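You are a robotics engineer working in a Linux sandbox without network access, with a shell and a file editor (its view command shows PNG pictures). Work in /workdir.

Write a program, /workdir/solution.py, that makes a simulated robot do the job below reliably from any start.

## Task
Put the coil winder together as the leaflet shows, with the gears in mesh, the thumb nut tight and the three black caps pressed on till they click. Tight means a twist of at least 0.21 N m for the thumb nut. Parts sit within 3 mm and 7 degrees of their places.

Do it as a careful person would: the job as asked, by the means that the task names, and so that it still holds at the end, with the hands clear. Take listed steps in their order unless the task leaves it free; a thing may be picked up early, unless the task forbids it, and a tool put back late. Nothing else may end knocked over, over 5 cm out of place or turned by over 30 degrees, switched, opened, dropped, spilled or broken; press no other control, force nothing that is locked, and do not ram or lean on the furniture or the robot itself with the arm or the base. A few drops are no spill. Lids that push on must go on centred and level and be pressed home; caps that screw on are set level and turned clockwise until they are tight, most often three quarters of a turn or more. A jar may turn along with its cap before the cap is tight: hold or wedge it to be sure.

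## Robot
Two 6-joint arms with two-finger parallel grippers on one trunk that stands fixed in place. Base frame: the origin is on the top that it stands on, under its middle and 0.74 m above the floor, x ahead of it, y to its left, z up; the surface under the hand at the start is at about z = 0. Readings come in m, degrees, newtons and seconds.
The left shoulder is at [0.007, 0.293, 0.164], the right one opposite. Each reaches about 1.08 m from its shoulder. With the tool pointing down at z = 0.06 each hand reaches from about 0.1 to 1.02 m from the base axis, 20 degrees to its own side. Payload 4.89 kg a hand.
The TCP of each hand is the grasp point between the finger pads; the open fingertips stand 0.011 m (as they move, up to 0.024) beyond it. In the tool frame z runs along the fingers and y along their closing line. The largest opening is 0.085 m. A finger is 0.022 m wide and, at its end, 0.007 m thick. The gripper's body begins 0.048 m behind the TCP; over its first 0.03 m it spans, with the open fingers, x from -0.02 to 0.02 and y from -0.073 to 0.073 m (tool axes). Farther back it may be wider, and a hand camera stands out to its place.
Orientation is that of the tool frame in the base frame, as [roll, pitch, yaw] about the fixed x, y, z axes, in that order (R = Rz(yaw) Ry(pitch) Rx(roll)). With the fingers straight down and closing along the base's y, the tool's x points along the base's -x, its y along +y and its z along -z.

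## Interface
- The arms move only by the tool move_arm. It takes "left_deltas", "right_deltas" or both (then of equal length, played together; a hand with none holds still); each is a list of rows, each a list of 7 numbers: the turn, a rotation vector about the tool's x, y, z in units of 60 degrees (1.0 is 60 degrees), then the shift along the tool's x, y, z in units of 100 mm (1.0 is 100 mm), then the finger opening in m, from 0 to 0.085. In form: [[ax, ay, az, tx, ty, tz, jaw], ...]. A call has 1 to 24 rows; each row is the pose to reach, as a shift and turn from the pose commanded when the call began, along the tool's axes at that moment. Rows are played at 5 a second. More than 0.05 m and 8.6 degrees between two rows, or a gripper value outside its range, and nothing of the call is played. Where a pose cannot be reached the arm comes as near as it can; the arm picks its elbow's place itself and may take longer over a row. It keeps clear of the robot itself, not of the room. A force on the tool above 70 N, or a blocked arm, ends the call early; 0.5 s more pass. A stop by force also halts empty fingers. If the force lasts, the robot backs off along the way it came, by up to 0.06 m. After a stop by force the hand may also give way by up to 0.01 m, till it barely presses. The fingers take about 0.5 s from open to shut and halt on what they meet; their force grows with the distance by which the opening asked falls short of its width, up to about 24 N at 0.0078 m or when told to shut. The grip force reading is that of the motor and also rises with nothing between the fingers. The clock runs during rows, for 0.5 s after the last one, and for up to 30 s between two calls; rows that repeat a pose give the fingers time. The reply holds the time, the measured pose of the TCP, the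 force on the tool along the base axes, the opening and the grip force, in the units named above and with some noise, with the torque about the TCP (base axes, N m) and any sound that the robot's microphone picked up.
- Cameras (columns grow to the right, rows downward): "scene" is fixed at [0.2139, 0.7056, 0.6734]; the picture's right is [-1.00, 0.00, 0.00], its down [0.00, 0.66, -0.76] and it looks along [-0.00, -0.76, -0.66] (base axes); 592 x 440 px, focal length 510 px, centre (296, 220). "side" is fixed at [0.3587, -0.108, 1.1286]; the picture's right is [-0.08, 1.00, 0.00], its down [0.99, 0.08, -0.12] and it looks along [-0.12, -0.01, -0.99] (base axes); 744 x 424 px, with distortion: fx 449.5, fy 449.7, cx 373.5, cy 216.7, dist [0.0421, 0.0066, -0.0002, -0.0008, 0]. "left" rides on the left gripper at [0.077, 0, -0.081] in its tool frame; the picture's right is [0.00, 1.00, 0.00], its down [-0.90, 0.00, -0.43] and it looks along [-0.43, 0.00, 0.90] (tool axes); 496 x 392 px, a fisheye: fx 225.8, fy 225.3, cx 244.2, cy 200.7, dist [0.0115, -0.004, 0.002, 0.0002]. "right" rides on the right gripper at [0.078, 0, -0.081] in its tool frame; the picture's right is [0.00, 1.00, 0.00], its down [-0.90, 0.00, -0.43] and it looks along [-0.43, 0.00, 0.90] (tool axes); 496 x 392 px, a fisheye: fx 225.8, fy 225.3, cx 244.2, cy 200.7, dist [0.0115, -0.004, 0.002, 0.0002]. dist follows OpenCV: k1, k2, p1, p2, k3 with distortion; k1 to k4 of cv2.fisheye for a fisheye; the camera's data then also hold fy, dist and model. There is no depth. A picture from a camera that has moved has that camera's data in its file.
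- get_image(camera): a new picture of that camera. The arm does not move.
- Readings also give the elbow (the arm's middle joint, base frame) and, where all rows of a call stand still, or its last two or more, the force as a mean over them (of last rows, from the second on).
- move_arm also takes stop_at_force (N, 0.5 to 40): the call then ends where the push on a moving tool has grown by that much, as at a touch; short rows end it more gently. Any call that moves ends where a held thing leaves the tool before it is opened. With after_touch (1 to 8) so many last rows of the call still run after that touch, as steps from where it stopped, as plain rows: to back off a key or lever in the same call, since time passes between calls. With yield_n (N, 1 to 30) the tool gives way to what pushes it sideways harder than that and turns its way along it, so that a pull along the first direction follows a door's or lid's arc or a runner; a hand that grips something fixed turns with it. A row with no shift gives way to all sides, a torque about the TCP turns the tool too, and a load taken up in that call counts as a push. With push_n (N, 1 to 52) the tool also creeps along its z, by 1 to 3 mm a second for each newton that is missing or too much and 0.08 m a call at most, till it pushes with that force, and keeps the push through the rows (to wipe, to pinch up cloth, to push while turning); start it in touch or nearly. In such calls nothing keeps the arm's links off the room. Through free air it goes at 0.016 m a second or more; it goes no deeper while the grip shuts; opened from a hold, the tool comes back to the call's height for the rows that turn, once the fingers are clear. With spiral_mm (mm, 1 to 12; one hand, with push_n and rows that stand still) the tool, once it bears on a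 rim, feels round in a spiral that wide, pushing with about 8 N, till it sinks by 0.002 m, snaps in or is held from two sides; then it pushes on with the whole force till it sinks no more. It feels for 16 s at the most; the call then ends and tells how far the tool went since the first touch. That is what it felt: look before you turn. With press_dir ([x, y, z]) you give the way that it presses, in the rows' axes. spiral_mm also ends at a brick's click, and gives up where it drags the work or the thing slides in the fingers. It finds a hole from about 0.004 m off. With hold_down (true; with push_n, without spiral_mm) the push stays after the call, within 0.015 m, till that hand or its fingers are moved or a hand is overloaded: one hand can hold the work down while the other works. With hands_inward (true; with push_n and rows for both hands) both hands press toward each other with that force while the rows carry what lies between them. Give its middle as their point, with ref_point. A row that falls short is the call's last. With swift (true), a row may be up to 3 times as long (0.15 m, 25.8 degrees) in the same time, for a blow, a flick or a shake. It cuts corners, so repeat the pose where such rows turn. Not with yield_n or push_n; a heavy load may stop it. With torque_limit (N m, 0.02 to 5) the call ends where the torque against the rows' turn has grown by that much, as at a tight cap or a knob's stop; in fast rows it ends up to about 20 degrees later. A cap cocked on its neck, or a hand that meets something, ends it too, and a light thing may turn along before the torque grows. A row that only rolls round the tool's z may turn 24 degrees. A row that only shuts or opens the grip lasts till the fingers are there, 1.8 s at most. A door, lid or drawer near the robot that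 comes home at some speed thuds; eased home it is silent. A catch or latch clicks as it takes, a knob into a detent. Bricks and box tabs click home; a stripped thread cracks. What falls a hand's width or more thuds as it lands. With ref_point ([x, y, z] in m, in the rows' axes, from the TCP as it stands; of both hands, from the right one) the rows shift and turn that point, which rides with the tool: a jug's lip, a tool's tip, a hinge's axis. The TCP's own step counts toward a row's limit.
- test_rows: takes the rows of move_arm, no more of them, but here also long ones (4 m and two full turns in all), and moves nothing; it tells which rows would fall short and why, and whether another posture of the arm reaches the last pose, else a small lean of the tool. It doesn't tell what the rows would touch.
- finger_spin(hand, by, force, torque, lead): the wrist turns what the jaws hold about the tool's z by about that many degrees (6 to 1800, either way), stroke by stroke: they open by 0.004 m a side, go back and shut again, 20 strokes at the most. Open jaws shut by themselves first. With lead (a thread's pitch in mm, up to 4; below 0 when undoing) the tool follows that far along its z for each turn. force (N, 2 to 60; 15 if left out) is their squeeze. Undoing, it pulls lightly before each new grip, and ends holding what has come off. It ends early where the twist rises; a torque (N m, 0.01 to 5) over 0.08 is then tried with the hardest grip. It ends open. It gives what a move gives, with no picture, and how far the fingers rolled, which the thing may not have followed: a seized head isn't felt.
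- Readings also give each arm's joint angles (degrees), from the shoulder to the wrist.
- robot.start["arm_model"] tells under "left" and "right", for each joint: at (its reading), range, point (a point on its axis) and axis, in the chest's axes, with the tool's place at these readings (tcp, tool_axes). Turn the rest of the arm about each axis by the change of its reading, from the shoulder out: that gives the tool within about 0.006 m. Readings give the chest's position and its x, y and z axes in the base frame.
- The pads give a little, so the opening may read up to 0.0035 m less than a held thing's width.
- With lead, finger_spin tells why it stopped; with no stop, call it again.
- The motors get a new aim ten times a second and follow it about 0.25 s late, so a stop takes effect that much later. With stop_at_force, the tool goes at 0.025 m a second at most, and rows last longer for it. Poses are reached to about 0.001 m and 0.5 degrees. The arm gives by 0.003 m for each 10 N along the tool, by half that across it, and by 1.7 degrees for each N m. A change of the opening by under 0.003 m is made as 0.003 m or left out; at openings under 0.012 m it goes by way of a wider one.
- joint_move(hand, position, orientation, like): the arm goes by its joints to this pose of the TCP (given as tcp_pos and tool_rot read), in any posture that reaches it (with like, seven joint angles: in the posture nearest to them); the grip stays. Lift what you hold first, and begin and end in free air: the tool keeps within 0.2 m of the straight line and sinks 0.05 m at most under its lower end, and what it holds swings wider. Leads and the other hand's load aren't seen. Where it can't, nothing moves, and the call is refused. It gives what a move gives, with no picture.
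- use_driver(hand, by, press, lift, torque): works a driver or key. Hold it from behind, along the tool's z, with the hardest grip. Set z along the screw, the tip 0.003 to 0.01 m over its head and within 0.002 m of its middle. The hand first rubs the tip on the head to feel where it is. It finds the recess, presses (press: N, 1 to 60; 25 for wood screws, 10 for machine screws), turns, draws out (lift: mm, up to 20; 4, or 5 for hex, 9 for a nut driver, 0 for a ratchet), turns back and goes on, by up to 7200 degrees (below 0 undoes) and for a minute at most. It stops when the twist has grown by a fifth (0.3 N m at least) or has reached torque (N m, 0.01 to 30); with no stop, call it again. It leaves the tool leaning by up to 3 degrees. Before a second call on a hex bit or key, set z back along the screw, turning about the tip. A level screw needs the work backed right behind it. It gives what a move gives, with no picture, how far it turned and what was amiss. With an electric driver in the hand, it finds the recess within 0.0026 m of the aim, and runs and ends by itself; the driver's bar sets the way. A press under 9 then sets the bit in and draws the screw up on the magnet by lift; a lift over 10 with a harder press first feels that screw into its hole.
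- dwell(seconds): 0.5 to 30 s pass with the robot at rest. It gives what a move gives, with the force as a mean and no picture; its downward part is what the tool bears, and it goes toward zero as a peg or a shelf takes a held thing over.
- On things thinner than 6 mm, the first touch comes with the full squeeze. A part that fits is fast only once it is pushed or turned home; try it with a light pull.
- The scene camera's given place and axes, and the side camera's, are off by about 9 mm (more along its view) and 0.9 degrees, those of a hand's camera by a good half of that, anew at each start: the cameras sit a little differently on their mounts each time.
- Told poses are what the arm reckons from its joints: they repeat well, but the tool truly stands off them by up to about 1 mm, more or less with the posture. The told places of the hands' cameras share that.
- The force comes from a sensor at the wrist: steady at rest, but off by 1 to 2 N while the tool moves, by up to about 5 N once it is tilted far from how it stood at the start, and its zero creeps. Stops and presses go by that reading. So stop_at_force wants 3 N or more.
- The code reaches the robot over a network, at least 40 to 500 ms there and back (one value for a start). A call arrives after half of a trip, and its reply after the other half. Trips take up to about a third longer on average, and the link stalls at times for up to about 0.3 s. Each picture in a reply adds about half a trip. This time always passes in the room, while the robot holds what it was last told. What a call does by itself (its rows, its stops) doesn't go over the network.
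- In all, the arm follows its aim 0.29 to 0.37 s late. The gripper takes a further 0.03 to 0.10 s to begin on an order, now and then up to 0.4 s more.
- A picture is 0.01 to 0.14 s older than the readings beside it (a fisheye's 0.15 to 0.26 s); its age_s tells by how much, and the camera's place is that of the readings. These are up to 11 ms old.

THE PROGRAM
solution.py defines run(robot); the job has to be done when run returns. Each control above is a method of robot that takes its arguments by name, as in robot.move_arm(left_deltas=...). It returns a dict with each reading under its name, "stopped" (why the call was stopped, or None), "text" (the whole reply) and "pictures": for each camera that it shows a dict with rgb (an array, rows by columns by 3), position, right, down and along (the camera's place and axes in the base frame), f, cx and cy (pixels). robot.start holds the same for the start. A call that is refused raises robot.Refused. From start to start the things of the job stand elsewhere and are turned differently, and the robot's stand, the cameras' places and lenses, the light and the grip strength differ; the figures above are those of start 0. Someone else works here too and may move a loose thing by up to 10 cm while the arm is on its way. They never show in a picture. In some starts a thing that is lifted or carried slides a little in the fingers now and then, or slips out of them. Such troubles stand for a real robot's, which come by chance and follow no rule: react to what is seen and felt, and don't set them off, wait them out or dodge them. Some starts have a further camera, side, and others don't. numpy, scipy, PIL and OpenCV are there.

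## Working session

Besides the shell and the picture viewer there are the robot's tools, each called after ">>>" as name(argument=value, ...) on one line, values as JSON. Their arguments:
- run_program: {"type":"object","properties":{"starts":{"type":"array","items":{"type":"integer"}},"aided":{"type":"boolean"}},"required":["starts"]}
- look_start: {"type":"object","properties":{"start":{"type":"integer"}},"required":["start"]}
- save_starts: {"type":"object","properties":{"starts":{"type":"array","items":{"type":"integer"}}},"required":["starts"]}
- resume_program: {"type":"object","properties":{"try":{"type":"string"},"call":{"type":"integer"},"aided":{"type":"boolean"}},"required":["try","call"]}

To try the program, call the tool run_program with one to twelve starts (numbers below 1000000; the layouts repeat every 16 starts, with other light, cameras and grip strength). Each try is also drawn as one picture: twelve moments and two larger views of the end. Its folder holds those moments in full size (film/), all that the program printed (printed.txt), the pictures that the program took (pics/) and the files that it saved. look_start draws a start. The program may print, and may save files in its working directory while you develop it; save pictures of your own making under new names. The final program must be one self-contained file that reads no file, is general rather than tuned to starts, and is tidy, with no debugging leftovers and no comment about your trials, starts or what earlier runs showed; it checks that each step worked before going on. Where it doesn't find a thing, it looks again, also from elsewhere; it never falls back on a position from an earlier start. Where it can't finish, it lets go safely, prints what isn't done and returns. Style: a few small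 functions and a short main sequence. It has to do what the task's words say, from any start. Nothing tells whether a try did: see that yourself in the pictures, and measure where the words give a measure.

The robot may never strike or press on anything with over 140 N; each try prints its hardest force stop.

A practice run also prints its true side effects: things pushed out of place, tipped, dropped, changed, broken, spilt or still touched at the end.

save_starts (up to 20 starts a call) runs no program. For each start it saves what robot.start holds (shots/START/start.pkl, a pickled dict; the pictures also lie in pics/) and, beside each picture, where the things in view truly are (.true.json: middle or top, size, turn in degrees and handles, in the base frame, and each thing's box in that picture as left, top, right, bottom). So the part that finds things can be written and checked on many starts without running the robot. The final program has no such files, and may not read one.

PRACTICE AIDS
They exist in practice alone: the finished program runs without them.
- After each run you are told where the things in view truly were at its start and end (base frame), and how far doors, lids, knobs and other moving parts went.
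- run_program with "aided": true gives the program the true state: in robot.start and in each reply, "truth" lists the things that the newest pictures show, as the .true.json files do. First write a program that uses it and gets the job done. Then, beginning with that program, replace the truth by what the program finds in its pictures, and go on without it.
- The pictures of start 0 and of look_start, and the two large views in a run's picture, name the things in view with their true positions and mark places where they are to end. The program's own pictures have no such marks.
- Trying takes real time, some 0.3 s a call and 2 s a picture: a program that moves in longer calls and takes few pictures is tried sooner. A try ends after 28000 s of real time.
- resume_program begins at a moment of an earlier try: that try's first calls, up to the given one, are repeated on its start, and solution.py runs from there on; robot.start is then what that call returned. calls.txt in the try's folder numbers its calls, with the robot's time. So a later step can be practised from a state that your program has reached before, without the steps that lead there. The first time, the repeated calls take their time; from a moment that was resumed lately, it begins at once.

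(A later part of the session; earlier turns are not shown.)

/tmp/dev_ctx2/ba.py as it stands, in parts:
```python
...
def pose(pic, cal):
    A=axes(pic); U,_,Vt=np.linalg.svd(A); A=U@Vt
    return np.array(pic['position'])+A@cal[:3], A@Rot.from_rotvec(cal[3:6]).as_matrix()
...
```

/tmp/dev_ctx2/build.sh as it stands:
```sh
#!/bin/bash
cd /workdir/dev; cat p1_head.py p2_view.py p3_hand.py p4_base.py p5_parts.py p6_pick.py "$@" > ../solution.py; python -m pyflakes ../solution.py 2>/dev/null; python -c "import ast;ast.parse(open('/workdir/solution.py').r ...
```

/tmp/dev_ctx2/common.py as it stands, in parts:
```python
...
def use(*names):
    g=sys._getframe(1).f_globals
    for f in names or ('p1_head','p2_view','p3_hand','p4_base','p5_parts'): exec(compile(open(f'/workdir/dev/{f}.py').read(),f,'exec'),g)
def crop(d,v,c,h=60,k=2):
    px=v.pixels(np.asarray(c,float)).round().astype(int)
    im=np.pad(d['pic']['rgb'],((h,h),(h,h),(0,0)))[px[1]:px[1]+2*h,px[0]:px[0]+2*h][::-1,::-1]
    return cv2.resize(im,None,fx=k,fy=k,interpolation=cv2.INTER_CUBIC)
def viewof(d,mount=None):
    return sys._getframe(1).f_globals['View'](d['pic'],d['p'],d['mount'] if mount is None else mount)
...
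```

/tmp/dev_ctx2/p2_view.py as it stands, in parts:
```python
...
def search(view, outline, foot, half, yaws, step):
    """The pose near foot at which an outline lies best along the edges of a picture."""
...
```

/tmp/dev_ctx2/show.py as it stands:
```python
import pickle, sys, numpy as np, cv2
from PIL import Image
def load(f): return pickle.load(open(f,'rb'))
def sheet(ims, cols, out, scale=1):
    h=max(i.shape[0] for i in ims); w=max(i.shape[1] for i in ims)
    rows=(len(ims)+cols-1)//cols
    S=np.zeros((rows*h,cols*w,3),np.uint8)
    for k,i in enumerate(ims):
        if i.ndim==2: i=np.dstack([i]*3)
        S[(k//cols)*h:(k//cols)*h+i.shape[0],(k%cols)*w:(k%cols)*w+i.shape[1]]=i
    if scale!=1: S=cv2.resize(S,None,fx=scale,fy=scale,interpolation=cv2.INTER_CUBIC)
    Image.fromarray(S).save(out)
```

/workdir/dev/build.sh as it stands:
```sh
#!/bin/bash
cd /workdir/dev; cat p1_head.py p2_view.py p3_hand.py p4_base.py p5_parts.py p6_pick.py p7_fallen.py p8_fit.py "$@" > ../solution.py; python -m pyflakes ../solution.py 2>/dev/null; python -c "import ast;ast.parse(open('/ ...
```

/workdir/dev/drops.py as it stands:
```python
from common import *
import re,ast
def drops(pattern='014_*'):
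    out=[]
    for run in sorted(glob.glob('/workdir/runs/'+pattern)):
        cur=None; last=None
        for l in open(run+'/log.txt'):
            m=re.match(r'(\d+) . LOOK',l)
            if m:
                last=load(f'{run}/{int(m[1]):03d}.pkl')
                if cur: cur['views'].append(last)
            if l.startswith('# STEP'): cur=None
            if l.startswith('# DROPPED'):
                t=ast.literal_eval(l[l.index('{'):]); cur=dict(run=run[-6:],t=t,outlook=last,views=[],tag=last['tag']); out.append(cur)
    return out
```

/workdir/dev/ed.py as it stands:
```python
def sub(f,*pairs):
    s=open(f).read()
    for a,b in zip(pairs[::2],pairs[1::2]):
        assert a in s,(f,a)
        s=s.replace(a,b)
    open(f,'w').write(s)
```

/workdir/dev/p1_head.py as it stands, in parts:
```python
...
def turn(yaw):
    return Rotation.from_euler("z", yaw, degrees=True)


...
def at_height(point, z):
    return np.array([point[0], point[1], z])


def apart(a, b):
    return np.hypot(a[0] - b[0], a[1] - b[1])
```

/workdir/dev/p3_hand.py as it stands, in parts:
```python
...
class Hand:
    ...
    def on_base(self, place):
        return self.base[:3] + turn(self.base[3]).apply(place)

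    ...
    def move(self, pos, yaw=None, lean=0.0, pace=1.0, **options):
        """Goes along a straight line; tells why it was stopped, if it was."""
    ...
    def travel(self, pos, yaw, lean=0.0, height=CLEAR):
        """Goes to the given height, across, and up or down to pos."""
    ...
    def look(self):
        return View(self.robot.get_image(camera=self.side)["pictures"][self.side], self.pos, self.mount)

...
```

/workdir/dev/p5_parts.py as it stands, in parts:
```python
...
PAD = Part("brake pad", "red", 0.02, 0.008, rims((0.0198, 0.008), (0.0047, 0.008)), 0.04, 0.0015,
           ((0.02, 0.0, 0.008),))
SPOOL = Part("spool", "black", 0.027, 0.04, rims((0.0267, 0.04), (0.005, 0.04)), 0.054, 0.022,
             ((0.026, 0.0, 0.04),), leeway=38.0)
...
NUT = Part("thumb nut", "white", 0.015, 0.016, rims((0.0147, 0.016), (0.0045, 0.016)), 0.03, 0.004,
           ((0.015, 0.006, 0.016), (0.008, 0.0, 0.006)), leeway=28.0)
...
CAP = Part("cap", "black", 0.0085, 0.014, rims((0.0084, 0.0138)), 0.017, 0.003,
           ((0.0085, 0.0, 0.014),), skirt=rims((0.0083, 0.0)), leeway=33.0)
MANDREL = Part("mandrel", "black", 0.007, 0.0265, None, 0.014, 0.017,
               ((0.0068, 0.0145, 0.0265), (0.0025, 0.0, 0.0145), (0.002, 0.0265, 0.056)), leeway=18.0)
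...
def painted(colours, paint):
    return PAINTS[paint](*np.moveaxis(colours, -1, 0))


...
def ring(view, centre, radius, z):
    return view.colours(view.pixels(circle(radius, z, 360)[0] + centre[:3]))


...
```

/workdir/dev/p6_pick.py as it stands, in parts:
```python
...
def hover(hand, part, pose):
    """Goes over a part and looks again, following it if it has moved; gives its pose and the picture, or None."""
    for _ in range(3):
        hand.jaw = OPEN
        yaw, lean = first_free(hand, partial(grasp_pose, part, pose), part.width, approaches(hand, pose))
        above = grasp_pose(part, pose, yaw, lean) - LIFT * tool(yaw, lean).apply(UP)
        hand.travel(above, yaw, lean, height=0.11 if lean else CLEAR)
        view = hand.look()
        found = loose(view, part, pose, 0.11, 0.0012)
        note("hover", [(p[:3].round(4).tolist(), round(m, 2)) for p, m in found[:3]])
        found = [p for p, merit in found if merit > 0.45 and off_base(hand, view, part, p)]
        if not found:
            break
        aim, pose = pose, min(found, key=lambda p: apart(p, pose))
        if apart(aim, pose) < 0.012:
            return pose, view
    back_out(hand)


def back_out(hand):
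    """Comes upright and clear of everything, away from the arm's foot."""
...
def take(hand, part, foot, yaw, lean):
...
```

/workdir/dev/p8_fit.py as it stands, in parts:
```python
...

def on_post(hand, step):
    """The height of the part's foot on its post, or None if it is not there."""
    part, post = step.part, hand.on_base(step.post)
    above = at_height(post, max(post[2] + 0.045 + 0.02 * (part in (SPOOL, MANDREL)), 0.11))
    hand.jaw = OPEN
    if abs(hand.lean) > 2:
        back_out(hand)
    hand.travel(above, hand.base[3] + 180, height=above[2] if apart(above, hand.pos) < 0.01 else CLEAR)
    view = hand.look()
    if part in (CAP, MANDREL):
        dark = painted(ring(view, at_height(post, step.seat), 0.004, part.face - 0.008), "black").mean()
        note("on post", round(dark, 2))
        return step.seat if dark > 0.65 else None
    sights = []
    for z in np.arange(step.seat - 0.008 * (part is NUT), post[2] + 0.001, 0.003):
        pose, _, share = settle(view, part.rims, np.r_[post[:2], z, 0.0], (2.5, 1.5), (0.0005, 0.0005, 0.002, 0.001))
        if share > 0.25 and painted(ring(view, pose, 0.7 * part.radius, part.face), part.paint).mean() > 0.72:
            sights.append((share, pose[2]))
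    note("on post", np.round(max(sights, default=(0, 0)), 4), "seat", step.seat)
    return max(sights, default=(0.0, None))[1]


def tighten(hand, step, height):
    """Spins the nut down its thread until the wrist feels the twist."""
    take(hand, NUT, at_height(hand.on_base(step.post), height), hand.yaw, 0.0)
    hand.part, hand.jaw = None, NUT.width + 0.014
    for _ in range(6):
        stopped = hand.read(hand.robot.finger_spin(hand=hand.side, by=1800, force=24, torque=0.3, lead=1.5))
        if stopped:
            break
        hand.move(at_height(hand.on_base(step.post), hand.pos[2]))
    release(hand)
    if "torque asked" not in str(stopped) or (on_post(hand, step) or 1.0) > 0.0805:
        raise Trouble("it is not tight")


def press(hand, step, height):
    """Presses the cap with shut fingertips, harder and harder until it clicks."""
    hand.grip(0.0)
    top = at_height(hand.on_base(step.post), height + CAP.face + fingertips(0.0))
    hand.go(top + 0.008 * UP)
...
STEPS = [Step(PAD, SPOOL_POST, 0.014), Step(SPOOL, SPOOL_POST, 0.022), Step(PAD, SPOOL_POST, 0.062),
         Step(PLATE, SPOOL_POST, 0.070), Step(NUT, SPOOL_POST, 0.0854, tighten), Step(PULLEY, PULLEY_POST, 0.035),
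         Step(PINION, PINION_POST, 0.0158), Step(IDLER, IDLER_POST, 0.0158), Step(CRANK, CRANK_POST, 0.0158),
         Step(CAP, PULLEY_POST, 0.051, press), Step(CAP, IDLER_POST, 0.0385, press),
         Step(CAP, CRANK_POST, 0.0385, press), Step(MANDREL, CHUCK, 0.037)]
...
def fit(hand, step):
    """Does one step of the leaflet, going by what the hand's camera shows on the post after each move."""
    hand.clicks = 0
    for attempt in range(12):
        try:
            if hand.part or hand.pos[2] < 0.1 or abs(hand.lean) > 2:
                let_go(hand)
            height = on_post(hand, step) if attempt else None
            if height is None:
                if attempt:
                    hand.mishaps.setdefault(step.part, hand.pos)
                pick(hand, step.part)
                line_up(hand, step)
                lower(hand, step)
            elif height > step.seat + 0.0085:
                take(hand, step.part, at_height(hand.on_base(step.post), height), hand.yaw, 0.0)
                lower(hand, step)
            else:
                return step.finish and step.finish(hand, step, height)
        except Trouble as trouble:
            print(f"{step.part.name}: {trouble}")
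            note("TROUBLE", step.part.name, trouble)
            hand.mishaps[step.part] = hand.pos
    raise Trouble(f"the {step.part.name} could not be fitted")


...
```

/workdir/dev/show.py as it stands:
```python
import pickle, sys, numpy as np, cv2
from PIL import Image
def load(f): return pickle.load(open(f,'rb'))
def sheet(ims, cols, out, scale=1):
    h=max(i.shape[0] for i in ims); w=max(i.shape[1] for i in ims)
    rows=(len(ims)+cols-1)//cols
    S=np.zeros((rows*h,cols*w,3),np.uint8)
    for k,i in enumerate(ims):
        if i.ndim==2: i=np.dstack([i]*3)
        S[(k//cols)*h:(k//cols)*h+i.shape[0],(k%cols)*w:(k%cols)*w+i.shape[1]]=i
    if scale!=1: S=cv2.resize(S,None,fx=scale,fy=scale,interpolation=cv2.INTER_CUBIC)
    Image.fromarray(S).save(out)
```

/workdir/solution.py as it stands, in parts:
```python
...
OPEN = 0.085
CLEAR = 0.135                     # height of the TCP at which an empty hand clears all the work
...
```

```bash
cd /workdir/dev; cat spy.py slip.py plan.py nn.py show.sh ed.py; ls /workdir /workdir/tries 2>/dev/null | head -50
```

```text
import pickle, time as _time
np.set_printoptions(suppress=True, linewidth=200, precision=4)
BUDGET = 1500
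_LOG = open('log.txt', 'w')
def note(*a):
    print('#', *a, file=_LOG, flush=True)
class Spy:
    def __init__(self, robot):
        self.r, self.start, self.Refused, self.n, self.truth, self.hands, self.tag = robot, robot.start, robot.Refused, 0, {}, {}, ''
    def __getattr__(self, name):
        f = getattr(self.r, name)
        def call(**k):
            import sys
            self.n += 1
            if self.n > BUDGET: raise SystemExit('budget')
            fr = sys._getframe(1); who = []
            while fr and fr.f_code.co_name not in ('run', 'job', 'main'):
                if fr.f_code.co_name not in ('play', '_hand_play', 'move', 'go', 'still', '<listcomp>', '<genexpr>', '<lambda>'): who.append(fr.f_code.co_name)
                fr = fr.f_back
            r = f(**k)
            side = k.get('camera') or k.get('hand') or ('left' if 'left_deltas' in k else 'right' if 'right_deltas' in k else self.side)
            self.side = side
            opts = {a: b for a, b in k.items() if 'deltas' not in a and a not in ('camera', 'hand')}
            if name == 'get_image':
                h = self.hands.get(side)
                pickle.dump(dict(pic=r['pictures'][side], p=h.pos, R=h.rot.as_matrix(), truth=r.get('truth'), w=h.width, mount=h.mount, side=side, base=h.base, load=h.load, who=who, tag=self.tag), open(f'{self.n:03d}.pkl', 'wb'))
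                new = []
                for t in r.get('truth') or []:
                    key = (t['name'], tuple(t['centre']), t['tilt'])
                    if key not in self.truth and self.truth: new.append(f"{t['name']} {[round(c*1e3) for c in t['centre']]} yaw {t['yaw']} tilt {t['tilt']}")
                for t in r.get('truth') or []: self.truth[t['name'], tuple(t['centre']), t['tilt']] = 1
                print(f"{self.n} {side[0]} LOOK {'<'.join(who[1:3])} {'; '.join(new)}", file=_LOG, flush=True)
            elif name != 'test_rows':
                extra = ' '.join(l for l in r['text'].split('\n') if not l.startswith(('left_', 'right_', 'chest', 'time_s', 'head pan', 'left joints', 'right joints')))
                import re
                extra = re.sub(r'(hardest press of base, trunk or arm so far: 0 N )?stops so far: \d+(, the hardest at \d+ N)?', '', extra)
                e = r[side + '_tool_rot']; R = Rotation.from_euler('xyz', e, degrees=True)
                print(f"{self.n} {side[0]} {r['time_s']:.0f}s {'<'.join(who[:2])} {name if name != 'move_arm' else ''}{opts or ''} p={(np.array(r[side + '_tcp_pos']) * 1e3).round(1)} y={wrap(bearing(R.apply([0, 1, 0])) - 90):.1f} t={np.degrees(np.arccos(min(1, -R.apply(UP)[2]))):.1f} F={r[side + '_contact_force']} Tz={r[side + '_ft_torque'][2]} w={r[side + '_gripper_width'] * 1e3:.1f} g={r[side + '_gripper_force']} {extra.replace('the commanded pose', '').replace('the force on the tool changed by as much as was asked;  now lies on the row', 'FORCE').replace(chr(39) + 's line, as far along as the tool got', '')[:400]}", file=_LOG, flush=True)
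            return r
        return call
def _elbow(h, pos, rot):
    back = -rot.apply(UP); wrist = pos + 0.242 * back - h.root; reach = np.hypot(*wrist[:2])
    ahead = heading(bearing(wrist) + h.outward * np.degrees(np.arcsin(min(1, 0.134 / reach))))
    tilt = np.arctan2(back @ ahead, back[2])
    out, up = wrist @ ahead - 0.1 * np.cos(tilt), wrist[2] - 0.164 + 0.1 * np.sin(tilt)
    span = np.hypot(out, up)
    return h.outward * 0.425 * np.cos(np.arctan2(up, out) + np.arccos(min((0.425 ** 2 + span ** 2 - 0.392 ** 2) / (0.85 * span), 1.0))) * ahead[1]
_play = Hand.play
def _hand_play(self, poses, **o):
    e = max(_elbow(self, *p) for p in poses)
    if e > 0.062 and self.side == 'right': note('ELBOW', round(e, 3), self.robot.n + 1)
    return _play(self, poses, **o)
Hand.play = _hand_play
_init = Hand.__init__
def _hand_init(self, robot, side):
    _init(self, robot, side); robot.hands[side] = self
Hand.__init__ = _hand_init
_run = run
def run(robot):
    try: _run(Spy(robot))
    except SystemExit: print('BUDGET')
DROP = {}   # filled below: step index -> share of the way
_line_up = line_up
_dropped = set()
def line_up(hand, step):
    k = STEPS.index(step)
    rng = np.random.default_rng([int(abs(hand.robot.start['left_tcp_pos'][0]) * 1e4), k, SEED])
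    if k in PLAN(hand) and k not in _dropped:
        _dropped.add(k)
        back_out(hand)
        goal = at_height(hand.on_base(step.post), CLEAR)
        share = rng.uniform(0.0, 0.85)
        way = goal - hand.pos
        hand.go(hand.pos + way * share)
        poses = [(hand.pos + way / np.linalg.norm(way) * 0.025 * (i + 1), hand.rot) for i in range(2)]
        rows = hand.rows(poses)
        for r in rows[hand.side + '_deltas']: r[6] = min(hand.width + 0.004, OPEN)
        hand.read(hand.robot.move_arm(**rows))
        hand.still()
        note('DROP', step.part.name, hand.pos.round(3))
        raise Trouble('induced slip')
    _line_up(hand, step)
SEED = 1
def PLAN(hand):
    return (0, 1, 3, 4, 5, 6, 7, 8, 9, 12)
import sys,re
run=sys.argv[1]; steps=[int(k) for k in sys.argv[2].split(',')] if len(sys.argv)>2 else range(13); lim=int(sys.argv[3]) if len(sys.argv)>3 else 700
k=-1; out={}; n=0
for l in open(f'/workdir/runs/{run}/log.txt'):
    l=l.rstrip()
    m=re.match(r'(\d+) ',l)
    if m: n=int(m[1])
    if l.startswith('# STEP'): k+=1; out[k]=[f'[{k} {l[7:]} @{n}]']; continue
    if k<0: continue
    if l.startswith('#'):
        if l.startswith(('# outlook','# hover','# not free')): continue
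        l=re.sub(r'np.float\d+|seat 0.\d+|stopped in row \d+ .\w+ hand.: |; the commanded.*','',l[2:])
        l=re.sub(r'\[([-\d. e]+)\]',lambda m:'('+' '.join(str(round(float(x)*1000)) for x in m[1].split())+')' if l.startswith(('lie','stray','lane','DROP')) else m[0],l)
        if l.startswith(('lie','seize','TROUBLE','DROP')): l=f'@{n} '+l
        out[k].append(re.sub(' +',' ',l))
    elif 'LOOK' in l and re.search(r'tilt',l):
        out[k].append('{'+l.split(' ',4)[4].replace(',','').replace(' yaw ',' y').replace(' tilt ',' t')+'}')
for k in steps:
    if k in out: print('|'.join(out[k])[:lim])
show () 
{ 
    awk -v a=$2 -v b=$3 '/^[0-9]/{n=$1} n>=a && n<=b' ../runs/$1/log.txt | grep -v "^# outlook" | sed -E 's/np.float64//g; s/; the commanded.*//' | cut -c1-${4:-190};
    echo
}
def sub(f,*pairs):
    s=open(f).read()
    for a,b in zip(pairs[::2],pairs[1::2]):
        assert a in s,(f,a)
        s=s.replace(a,b)
    open(f,'w').write(s)
/workdir:
dev
pics
runs
shots
solution.py
start0
v
```

```bash
cd /workdir/dev; ./build.sh spy.py; ls ../runs | tail -5
```

```text
015_start7
016_start10
016_start12
016_start3
016_start7
```

>>> run_program(starts=[10,14], aided=true)

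```text
start 10: the program ran to its end; ended at 1140 s after 576 calls; force stops 0; side effects: none; picture: runs/017_start10/film.png
truly, at the start (base frame, m): brake pad middle [0.204, 0.423, 0.008], turned -76.0 degrees; brake pad middle [0.372, 0.373, 0.008], turned -76.0 degrees; wire spool middle [0.346, 0.455, 0.024], turned -76.0 degrees; pressure plate middle [0.299, 0.355, 0.008], turned -76.0 degrees; guide pulley middle [0.227, 0.336, 0.011], turned -76.0 degrees; chuck pinion middle [0.139, -0.184, 0.022], turned -93.0 degrees; idler gear middle [0.138, -0.274, 0.014], turned -93.0 degrees; crank gear middle [0.274, -0.272, 0.023], turned -93.0 degrees; winding mandrel middle [0.38, -0.08, 0.032], turned -96.0 degrees; thumb nut middle [0.272, 0.441, 0.012], turned -76.0 degrees; push cap middle [0.209, -0.183, 0.011], turned -93.0 degrees; push cap middle [0.201, -0.238, 0.011], turned -93.0 degrees; push cap middle [0.274, -0.187, 0.011], turned -93.0 degrees; large unit middle [0.352, 0.935, 0.047], turned -30.0 degrees; leaflet middle [0.579, 0.048, 0.133], turned -93.0 degrees; large unit middle [0.352, 0.987, 0.047], turned -50.0 degrees
truly, at the end (base frame, m): brake pad middle [0.277, 0.178, 0.065], turned 87.0 degrees; brake pad middle [0.277, 0.178, 0.018], turned 20.0 degrees; wire spool middle [0.277, 0.178, 0.041], turned 9.0 degrees; pressure plate middle [0.277, 0.178, 0.073], turned 58.0 degrees; guide pulley middle [0.255, 0.116, 0.042], turned -5.0 degrees; chuck pinion middle [0.277, 0.064, 0.034], turned -103.0 degrees; idler gear middle [0.277, 0.034, 0.026], turned -9.0 degrees; crank gear middle [0.277, -0.011, 0.035], turned -86.0 degrees; winding mandrel middle [0.277, 0.064, 0.065], turned -52.0 degrees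; thumb nut middle [0.277, 0.178, 0.085], turned -124.0 degrees; push cap middle [0.277, -0.011, 0.044], turned -69.0 degrees; push cap middle [0.255, 0.116, 0.057], turned -33.0 degrees; push cap middle [0.277, 0.033, 0.044], turned -74.0 degrees; spool parts tray middle [0.288, 0.398, 0.008], turned -76.0 degrees; gear tray middle [0.211, -0.238, 0.008], turned -93.0 degrees; mandrel holder middle [0.38, -0.081, 0.009], turned -96.0 degrees

start 14: the program ran to its end; ended at 1124 s after 610 calls; force stops 0; side effects: none; picture: runs/017_start14/film.png
truly, at the start (base frame, m): brake pad middle [0.277, 0.361, 0.008], turned -82.0 degrees; brake pad middle [0.438, 0.294, 0.008], turned -82.0 degrees; wire spool middle [0.421, 0.377, 0.024], turned -82.0 degrees; pressure plate middle [0.364, 0.283, 0.008], turned -82.0 degrees; guide pulley middle [0.29, 0.272, 0.011], turned -82.0 degrees; chuck pinion middle [0.231, -0.266, 0.022], turned -63.0 degrees; idler gear middle [0.276, -0.345, 0.014], turned -63.0 degrees; crank gear middle [0.392, -0.275, 0.023], turned -63.0 degrees; winding mandrel middle [0.451, -0.042, 0.032], turned -82.0 degrees; thumb nut middle [0.346, 0.371, 0.012], turned -82.0 degrees; push cap middle [0.292, -0.231, 0.011], turned -63.0 degrees; push cap middle [0.312, -0.282, 0.011], turned -63.0 degrees; push cap middle [0.35, -0.201, 0.011], turned -63.0 degrees; small carton middle [0.707, 0.46, 0.045], turned -84.0 degrees; leaflet middle [0.629, 0.099, 0.133], turned -84.0 degrees; mandrel holder middle [0.451, -0.042, 0.009], turned -82.0 degrees
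truly, at the end (base frame, m): brake pad middle [0.327, 0.128, 0.018], turned -12.0 degrees; brake pad middle [0.327, 0.128, 0.065], turned 25.0 degrees; wire spool middle [0.327, 0.128, 0.041], turned 15.0 degrees; pressure plate middle [0.327, 0.128, 0.073], turned 32.0 degrees; guide pulley middle [0.305, 0.066, 0.042], turned 42.0 degrees; chuck pinion middle [0.327, 0.014, 0.034], turned -30.0 degrees; idler gear middle [0.327, -0.017, 0.026], turned 20.0 degrees; crank gear middle [0.327, -0.061, 0.035], turned -89.0 degrees; winding mandrel middle [0.327, 0.014, 0.065], turned -36.0 degrees; thumb nut middle [0.327, 0.128, 0.085], turned -144.0 degrees; push cap middle [0.327, -0.016, 0.044], turned -22.0 degrees; push cap middle [0.305, 0.066, 0.057], turned -4.0 degrees; push cap middle [0.327, -0.061, 0.044], turned -23.0 degrees; spool parts tray middle [0.356, 0.326, 0.008], turned -83.0 degrees; gear tray middle [0.321, -0.277, 0.008], turned -63.0 degrees; mandrel holder middle [0.451, -0.042, 0.009], turned -82.0 degrees
pressure plate: it was not found
pressure plate: it was not found
pressure plate: the fingers did not get hold of it
```

```bash
cd /workdir/dev; python nn.py 017_start14 3 2500; python nn.py 017_start10 | cut -c1-300; grep -c . ../runs/017_start14/log.txt
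```

```text
[3 pressure plate @125]|foot 0.0703 |{pressure plate [327 128 74] y33.0 t0}|on post [0 0] |stray (393 -252 12) 0.39|flat 0 0|stray (651 400 12) 0.43|flat 0 0|stray (231 -272 12) 0.26|flat 0 0|stray (653 430 12) 0.28|flat 0 0|{small carton [707 460 44] y-84.0 t0}|@248 TROUBLE pressure plate it was not found|{guide pulley [288 272 11] y-83.0 t0; thumb nut [345 370 12] y-83.0 t0; spool parts tray [356 326 8] y-83.0 t0; leaflet [613 26 133] y-80.0 t0}|on post [0 0] |stray (651 398 12) 0.46|flat 0 0|stray (653 428 12) 0.3|flat 0 0|stray (644 474 12) 0.37|flat 0 0|stray (644 501 12) 0.26|flat 0 0|@276 TROUBLE pressure plate it was not found|on post [0 0] |stray (411 641 12) 0.59|{unit holder [402 965 15] y-90.0 t0}|flat 0 0|@307 lie (418 650 -1) tilt 82 to -87 merit 0.51|@307 seize 3 0.0 slant 0 drawback 1.57|@314 TROUBLE pressure plate the fingers did not get hold of it|on post [0.8438 0.0713] 
[0 brake pad @35]|{small carton [657 510 45] y-84.0 t0}|foot 0.0654 |{brake pad [277 178 18] y20.0 t0}|on post [0.7945 0.0202] 
[1 spool @57]|foot 0.0343 |{wire spool [277 178 42] y9.0 t0}|on post [0.8161 0.0245] 
[2 brake pad @80]|lane (375 250 0) 45 -0.15 (0 0 28000)|{brake pad [375 250 4] y-30.0 t0}|foot 0.0693 |{brake pad [277 178 66] y87.0 t0}|on post [0.7123 0.0618] 
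[3 pressure plate @125]|lane (375 250 0) 0 -0.172 (0 0 4000)|{pressure plate [375 250 4] y-60.0 t0}|foot 0.0698 |{pressure plate [277 178 74] y58.0 t0}|on post [0.8281 0.0715] 
[4 thumb nut @168]|lane (400 250 0) 45 -0.138 (0 0 12000)|{thumb nut [401 250 8] y-36.0 t0}|foot 0.086 |{thumb nut [277 178 93] y79.0 t0}|on post [0.9677 0.0859] |{brake pad [277 178 65] y87.0 t0; wire spool [277 178 41] y9.0 t0; pressure plate [277 178 73] y58.0 t0; thumb nut [277 178 85] y-124.0 t
[5 guide pulley @226]|lane (375 250 0) -75 -0.135 (0 0 20000)|{guide pulley [375 250 7] y-123.0 t0}|foot 0.0347 |{guide pulley [255 116 42] y-5.0 t0}|on post [0.7612 0.0347] 
[6 chuck pinion @271]|lane (400 -275 0) 0 -0.138 (0 0 28000)|{chuck pinion [399 -274 18] y-164.0 t0}|foot 0.0159 |{chuck pinion [277 64 34] y-97.0 t0}|on post [1. 0.0163] 
[7 idler gear @317]|lane (400 -275 0) 0 -0.138 (0 0 36000)|{idler gear [399 -275 10] y-110.0 t0}|foot 0.044 |foot 0.0248|foot 0.0216|{idler gear [277 34 26] y-9.0 t0}|on post [0.5385 0.0162] 
[8 crank gear @369]|foot 0.0435 |foot 0.0159|{crank gear [277 -11 35] y-86.0 t0}|on post [0.4231 0.0194] 
[9 cap @397]|lane (400 -275 0) 0 -0.138 (0 0 12000)|{push cap [400 -275 7] y-101.0 t0}|foot 0.0512 |{push cap [255 116 58] y-33.0 t0}|on post 1.0|cap top off 0.0008|cap top off -0.0009 1
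[10 cap @448]|{push cap [255 116 57] y-33.0 t0}|lane (400 -275 0) 0 -0.138 (0 0 4000)|foot 0.045 |foot 0.0383|{push cap [277 34 45] y-74.0 t0}|on post 1.0|cap top off 0.0003|cap top off -0.0014 1
[11 cap @498]|{push cap [277 33 44] y-74.0 t0}|lane (400 -275 0) 0 -0.138 (0 0 16000)|foot 0.0447 |foot 0.0383|{push cap [277 -11 45] y-69.0 t0}|on post 1.0|cap top off 0.0001|cap top off -0.0014 1
[12 mandrel @551]|{push cap [277 -11 44] y-69.0 t0}|foot 0.0366 |{winding mandrel [277 64 65] y-52.0 t0; mandrel holder [380 -81 9] y-96.0 t0}|on post 1.0
630
```

View /workdir/runs/017_start14/film.png

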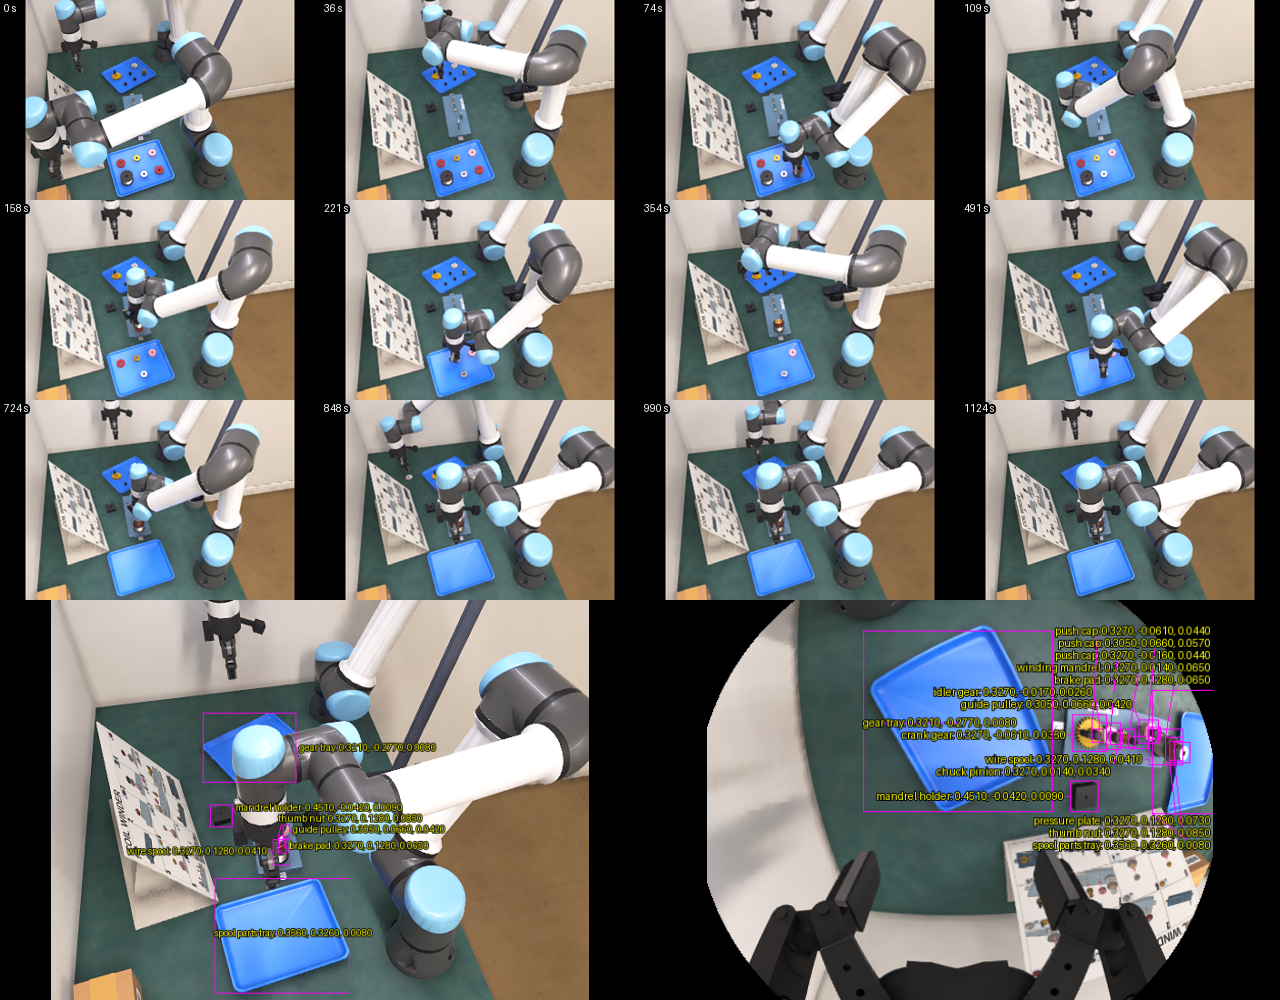

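```bash
cd /workdir/dev; source show.sh; show 017_start14 138 150 200; grep -n "leaflet" ../runs/017_start14/log.txt | cut -c1-200; awk '/^[0-9]+ l/ && $1>145 && $1<320' ../runs/017_start14/log.txt | grep -o "^[0-9]* \|F=\[[^]]*\]" | paste - - 2>/dev/null | head -0; grep -E "^[0-9]+ l" ../runs/017_start14/log.txt | awk '$1>145 && $1<320' | python -c "
import sys,re
for l in sys.stdin:
    m=re.search(r'F=\[([^]]*)\]',l)
    if m:
        f=[float(x) for x in m[1].split(',')]
        if max(map(abs,f))>2.5: print(l[:200].rstrip())
"; grep "LOOK on_post" ../runs/017_start14/log.txt | cut -c1-60; cat common.py offline.py
```

```text
138 l 223s rise<back_out  p=[363.1 282.9 100.5] y=-24.1 t=0.0 F=[0.4, 0.0, -1.8] Tz=-0.01 w=31.9 g=30.2 
139 l 224s rise<back_out  p=[363.1 282.9 135.1] y=-24.1 t=0.0 F=[0.7, -0.2, -1.3] Tz=0.01 w=31.9 g=29.7 
140 l 228s travel<carry  p=[327.4 128.2 134.4] y=89.8 t=0.2 F=[0.4, 0.1, -1.2] Tz=0.0 w=31.9 g=30.0 
141 l 230s travel<carry  p=[326.7 128.4 124.2] y=90.2 t=0.5 F=[0.4, -0.3, -0.7] Tz=0.01 w=31.9 g=29.8 
142 l 234s touch<lower {'stop_at_force': 4} p=[327.3 127.8  94.8] y=90.2 t=0.2 F=[-0.1, 0.3, 0.6] Tz=0.0 w=31.9 g=29.8 stopped in row 17 (left hand): FORCE
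# foot 0.0703 seat 0.07
143 l 235s grip<release  p=[327.3 127.8  94.8] y=90.2 t=0.2 F=[0.1, 0.0, 0.0] Tz=0.0 w=46.0 g=0.1 
144 l 237s rise<release  p=[326.9 127.8 154.4] y=90.2 t=0.2 F=[0.5, -0.3, -0.8] Tz=-0.01 w=46.0 g=0.0 
145 l 238s travel<on_post  p=[327.3 127.9 132.8] y=90.2 t=0.2 F=[0.5, 0.0, 0.1] Tz=0.01 w=84.7 g=0.0 
146 l 239s travel<on_post  p=[327.3 127.9 132.9] y=90.2 t=0.2 F=[0.6, -0.1, 0.0] Tz=0.01 w=84.7 g=0.1 
147 l LOOK on_post<fit pressure plate [327, 128, 74] yaw 33.0 tilt 0
# on post [0 0] seat 0.07
148 l 243s travel<outlooks  p=[370.1 339.6 134.3] y=-0.4 t=0.5 F=[0.7, -0.1, -0.2] Tz=0.02 w=84.7 g=0.1 
149 l 245s travel<outlooks  p=[370.1 339.2 300.1] y=0.2 t=0.2 F=[1.1, 0.0, -0.5] Tz=-0.01 w=84.7 g=0.1 
150 l LOOK outlooks<strays 

214:251 l LOOK on_post<fit guide pulley [288, 272, 11] yaw -83.0 tilt 0; thumb nut [345, 370, 12] yaw -83.0 tilt 0; spool parts tray [356, 326, 8] yaw -83.0 tilt 0; leaflet [613, 26, 133] yaw -80.0 ti
245 l 328s travel<hover  p=[669.6 402.1  95.4] y=-1.8 t=2.2 F=[-4.9, 8.2, 25.1] Tz=0.11 w=86.6 g=3.2
247 l 330s rise<back_out  p=[669.6 402.1  97.6] y=-1.8 t=0.3 F=[-6.8, 7.6, 18.9] Tz=0.23 w=86.3 g=3.5
80 l LOOK on_post<fit brake pad [327, 128, 18] yaw -12.0 til
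103 l LOOK on_post<fit wire spool [327, 128, 42] yaw 15.0 ti
125 l LOOK on_post<fit brake pad [327, 128, 66] yaw 25.0 til
147 l LOOK on_post<fit pressure plate [327, 128, 74] yaw 33.
251 l LOOK on_post<fit guide pulley [288, 272, 11] yaw -83.0
279 l LOOK on_post<fit 
320 l LOOK on_post<fit 
342 l LOOK on_post<fit thumb nut [327, 128, 93] yaw 17.0 til
355 l LOOK on_post<tighten brake pad [327, 128, 65] yaw 25.0
377 l LOOK on_post<fit guide pulley [305, 66, 42] yaw 42.0 t
424 r LOOK on_post<fit chuck pinion [327, 14, 34] yaw -25.0 
470 r LOOK on_post<fit idler gear [327, -17, 26] yaw 20.0 ti
497 r LOOK on_post<fit crank gear [327, -61, 35] yaw -89.0 t
521 r LOOK on_post<fit push cap [305, 66, 58] yaw -4.0 tilt 
550 r LOOK on_post<fit push cap [327, -16, 45] yaw -22.0 til
580 r LOOK on_post<fit push cap [327, -61, 45] yaw -23.0 til
607 r LOOK on_post<fit winding mandrel [327, 14, 65] yaw -36
import sys,pickle,json,glob,os,time; sys.path.insert(0,'/workdir/dev')
from show import *
np.set_printoptions(suppress=True,precision=4,linewidth=200)
STARTS=[1,2,3,4,5,6,8,9,10,11,13,15]
def use(*names):
    g=sys._getframe(1).f_globals
    for f in names or ('p1_head','p2_view','p3_hand','p4_base','p5_parts'): exec(compile(open(f'/workdir/dev/{f}.py').read(),f,'exec'),g)
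def crop(d,v,c,h=60,k=2):
    px=v.pixels(np.asarray(c,float)).round().astype(int)
    im=np.pad(d['pic']['rgb'],((h,h),(h,h),(0,0)))[px[1]:px[1]+2*h,px[0]:px[0]+2*h][::-1,::-1]
    return cv2.resize(im,None,fx=k,fy=k,interpolation=cv2.INTER_CUBIC)
def viewof(d,mount=None):
    return sys._getframe(1).f_globals['View'](d['pic'],d['p'],d['mount'] if mount is None else mount)
def overlay(d,v,c,outlines,h=40,k=6,col=(0,255,0)):
    px=v.pixels(np.asarray(c,float)).round().astype(int)
    im=np.pad(d['pic']['rgb'],((h,h),(h,h),(0,0)))[px[1]:px[1]+2*h,px[0]:px[0]+2*h]
    im=cv2.resize(im,None,fx=k,fy=k,interpolation=cv2.INTER_CUBIC)
    for P in outlines:
        for q in (v.pixels(P)-px+h+0.5)*k: cv2.circle(im,(int(q[0]),int(q[1])),1,col,-1)
    return im[::-1,::-1]
def truth(d,name): return [t for t in d['truth'] if t['name']==name]
from drops import *
ALL=('p1_head','p2_view','p3_hand','p4_base','p5_parts','p6_pick','p7_fallen','p8_fit')
def fake_hand(d,g,done=0):
    h=g['Hand'].__new__(g['Hand']); h.side=d['side']; h.outward=1 if h.side=='left' else -1
    h.root=np.array([0.007,0.293*h.outward,0]); h.home=np.array([0.37,0.025+0.315*h.outward,0.3])
    h.base=d['base']; h.columns={}; h.bench=g['Bench'](); h.mishaps={}; h.misses=[]; h.may_go=lambda m:True; h.mount=d['mount']
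    g['map_winder'](h,g['STEPS'][:done]); return h
```

```bash
cd /workdir/dev; source show.sh; show 017_start14 150 250 150 | grep -v "LOOK outlooks" | grep -E "^#|LOOK|hover|stop" | cut -c1-210 | head -60; cat > t31.py <<'EOF'
from common import *
use('p1_head','p2_view','p3_hand','p4_base','p5_parts')
ims=[]
for n in (147,251,279,320):
    d=pickle.load(open(f'/workdir/runs/017_start14/{n}.pkl','rb')); v=viewof(d)
    c=d['base'][:3]+turn(d['base'][3]).apply([-0.0976,0,0.078])
    col=ring(v,at_height(c,0.07),0.7*0.016,0.008)
    print(n,painted(col,'yellow').mean(),np.percentile(col,[10,50,90],axis=0).round())
    ims.append(crop(d,v,c,40,4))
cv2.imwrite('/workdir/v/a.png',np.hstack(ims)[...,::-1])
EOF
python t31.py
```

```text
# stray [ 0.393 -0.252  0.012] 0.39
# flat 0 0
# stray [0.651 0.4   0.012] 0.43
# flat 0 0
# stray [ 0.231 -0.272  0.012] 0.26
227 l LOOK views_round<righted 
# flat 0 0
# stray [0.653 0.43  0.012] 0.28
# flat 0 0
243 l 323s travel<hover  p=[368.9 340.7 135.2] y=89.8 t=0.2 F=[0.6, -0.1, 0.3] Tz=0.03 w=84.7 g=0.1 
244 l 327s travel<hover  p=[668.9 400.1 134.1] y=-1.5 t=0.4 F=[-0.1, 0.3, -0.9] Tz=0.02 w=84.7 g=0.1 
245 l 328s travel<hover  p=[669.6 402.1  95.4] y=-1.8 t=2.2 F=[-4.9, 8.2, 25.1] Tz=0.11 w=86.6 g=3.2 
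246 l LOOK hover<take_upright small carton [707, 460, 44] yaw -84.0 tilt 0
# hover [([0.6696, 0.3988, -0.0], (0.15))]
# TROUBLE pressure plate it was not found
147 0.6611111111111111 [[254. 228.  96.]
 [255. 254. 178.]
 [255. 255. 246.]]
251 0.6666666666666666 [[254. 229.  94.]
 [255. 255. 174.]
 [255. 255. 247.]]
279 0.6305555555555555 [[254. 225.  90.]
 [255. 255. 185.]
 [255. 255. 251.]]
320 0.7777777777777778 [[253. 204.  79.]
 [254. 245. 145.]
 [255. 246. 225.]]
```

View /workdir/v/a.png

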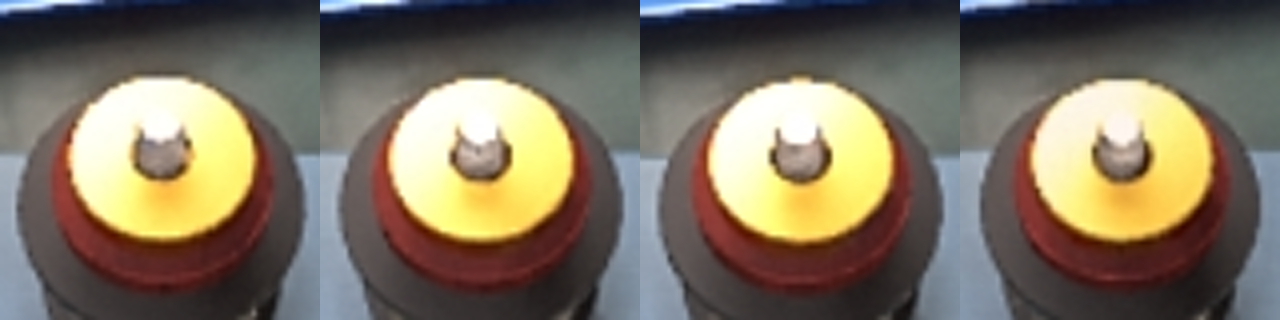

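```bash
cd /workdir/dev; python - <<'EOF'
from ed import sub
sub('p8_fit.py','''def on_post(hand, step):
    """The height of the part's foot on its post, or None if it is not there."""
    part, post = step.part, hand.on_base(step.post)
    above = at_height(post, max(post[2] + 0.045 + 0.02 * (part in (SPOOL, MANDREL)), 0.11))
    hand.jaw = OPEN
    if abs(hand.lean) > 2:
        back_out(hand)
    hand.travel(above, hand.base[3] + 180, height=above[2] if apart(above, hand.pos) < 0.01 else CLEAR)
    view = hand.look()
    if part in (CAP, MANDREL):
''','''def height_in(view, step, post):
    """The height of the part's foot on its post as this picture shows it, or None."""
    part = step.part
    if part in (CAP, MANDREL):
''',
'''        if share > 0.25 and painted(ring(view, pose, 0.7 * part.radius, part.face), part.paint).mean() > 0.72:
            sights.append((share, pose[2]))
''','''        face = ring(view, pose, 0.7 * part.radius, part.face)
        own, glare = painted(face, part.paint), face.min(1) > 200
        if share > 0.25 and own.mean() > 0.3 and (own | glare).mean() > 0.72:
            sights.append((share, pose[2]))
''',
'''    return max(sights, default=(0.0, None))[1]

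''','''    return max(sights, default=(0.0, None))[1]


def on_post(hand, step):
    """The height of the part's foot on its post, or None if two pictures do not show it there."""
    post = hand.on_base(step.post)
    above = at_height(post, max(post[2] + 0.045 + 0.02 * (step.part in (SPOOL, MANDREL)), 0.11))
    hand.jaw = OPEN
    if abs(hand.lean) > 2:
        back_out(hand)
    for yaw in (hand.base[3] + 180, hand.base[3] + 130):
        hand.travel(above, yaw, height=above[2] if apart(above, hand.pos) < 0.01 else CLEAR)
        height = height_in(hand.look(), step, post)
        if height:
            return height


def retake(hand, step, height):
    take(hand, step.part, at_height(hand.on_base(step.post), height), hand.base[3] + 180, 0.0)

''',
'''    take(hand, NUT, at_height(hand.on_base(step.post), height), hand.yaw, 0.0)
''','''    retake(hand, step, height)
''',
'''                take(hand, step.part, at_height(hand.on_base(step.post), height), hand.yaw, 0.0)
''','''                retake(hand, step, height)
''')
sub('p6_pick.py','''        hand.travel(above, yaw, lean, height=0.11 if lean else CLEAR)
        view = hand.look()
''','''        hand.travel(at_height(above, 0.11 if lean else CLEAR), yaw, lean, height=0.11 if lean else CLEAR)
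        if hand.move(above, yaw, lean, stop_at_force=5):
            break
        view = hand.look()
''')
EOF
cat > t32.py <<'EOF'
# on_post offline over all saved pictures
from common import *
use(*('p1_head','p2_view','p3_hand','p4_base','p5_parts','p6_pick','p7_fallen','p8_fit'))
NAMES={'brake pad':'brake pad','spool':'wire spool','cap':'push cap','mandrel':'winding mandrel'}
last=[None]
def note(*a): last[0]=a
bad=0;tot=0
for run in sorted(glob.glob('/workdir/runs/01[3-7]_start*')):
    for f in sorted(glob.glob(run+'/[0-9]*.pkl'),key=lambda f:int(os.path.basename(f)[:-4])):
        d=pickle.load(open(f,'rb'))
        if 'on_post' not in d.get('who',[]) or not d.get('truth') or not d.get('tag'): continue
        v=viewof(d); b=d['base']
        for k,s in enumerate(STEPS):
            post=b[:3]+turn(b[3]).apply(s.post)
            if s.part.name!=d['tag'] or apart(post,d['p'])>0.006: continue
            ts=[t for t in d['truth'] if t['name']==NAMES.get(s.part.name,s.part.name) and apart(t['centre'],post)<0.004 and t['centre'][2]>s.seat-0.003]
            if s.part is PAD and s.seat<0.03 and any(t['name']=='wire spool' and apart(t['centre'],post)<0.004 for t in d['truth']): continue
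            if s.part is PAD and s.seat>0.03 and not any(t['name']=='wire spool' and apart(t['centre'],post)<0.004 for t in d['truth']): continue
            h=height_in(v,s,post); tot+=1
            if bool(ts)!=bool(h): bad+=1; print(f[14:],s.part.name,[t['centre'] for t in ts],h,last[0])
print(bad,tot)
EOF
time python t32.py 2>&1 | tail -20 | cut -c1-200
```

```text
0 445
real	0m35.443s
user	0m31.401s
sys	0m1.450s
```

```bash
cd /workdir/dev; cat > plan.py <<'EOF'
SEED = 2
BUDGET = 700
STEPS[:] = [STEPS[i] for i in (6, 10, 11, 12)]
def PLAN(hand):
    return (1, 2, 3)
_find_base = find_base
def find_base(hand):
    if hand.side == 'right': _find_base(hand)
EOF
./build.sh spy.py slip.py plan.py
```

```text
(no output)
```

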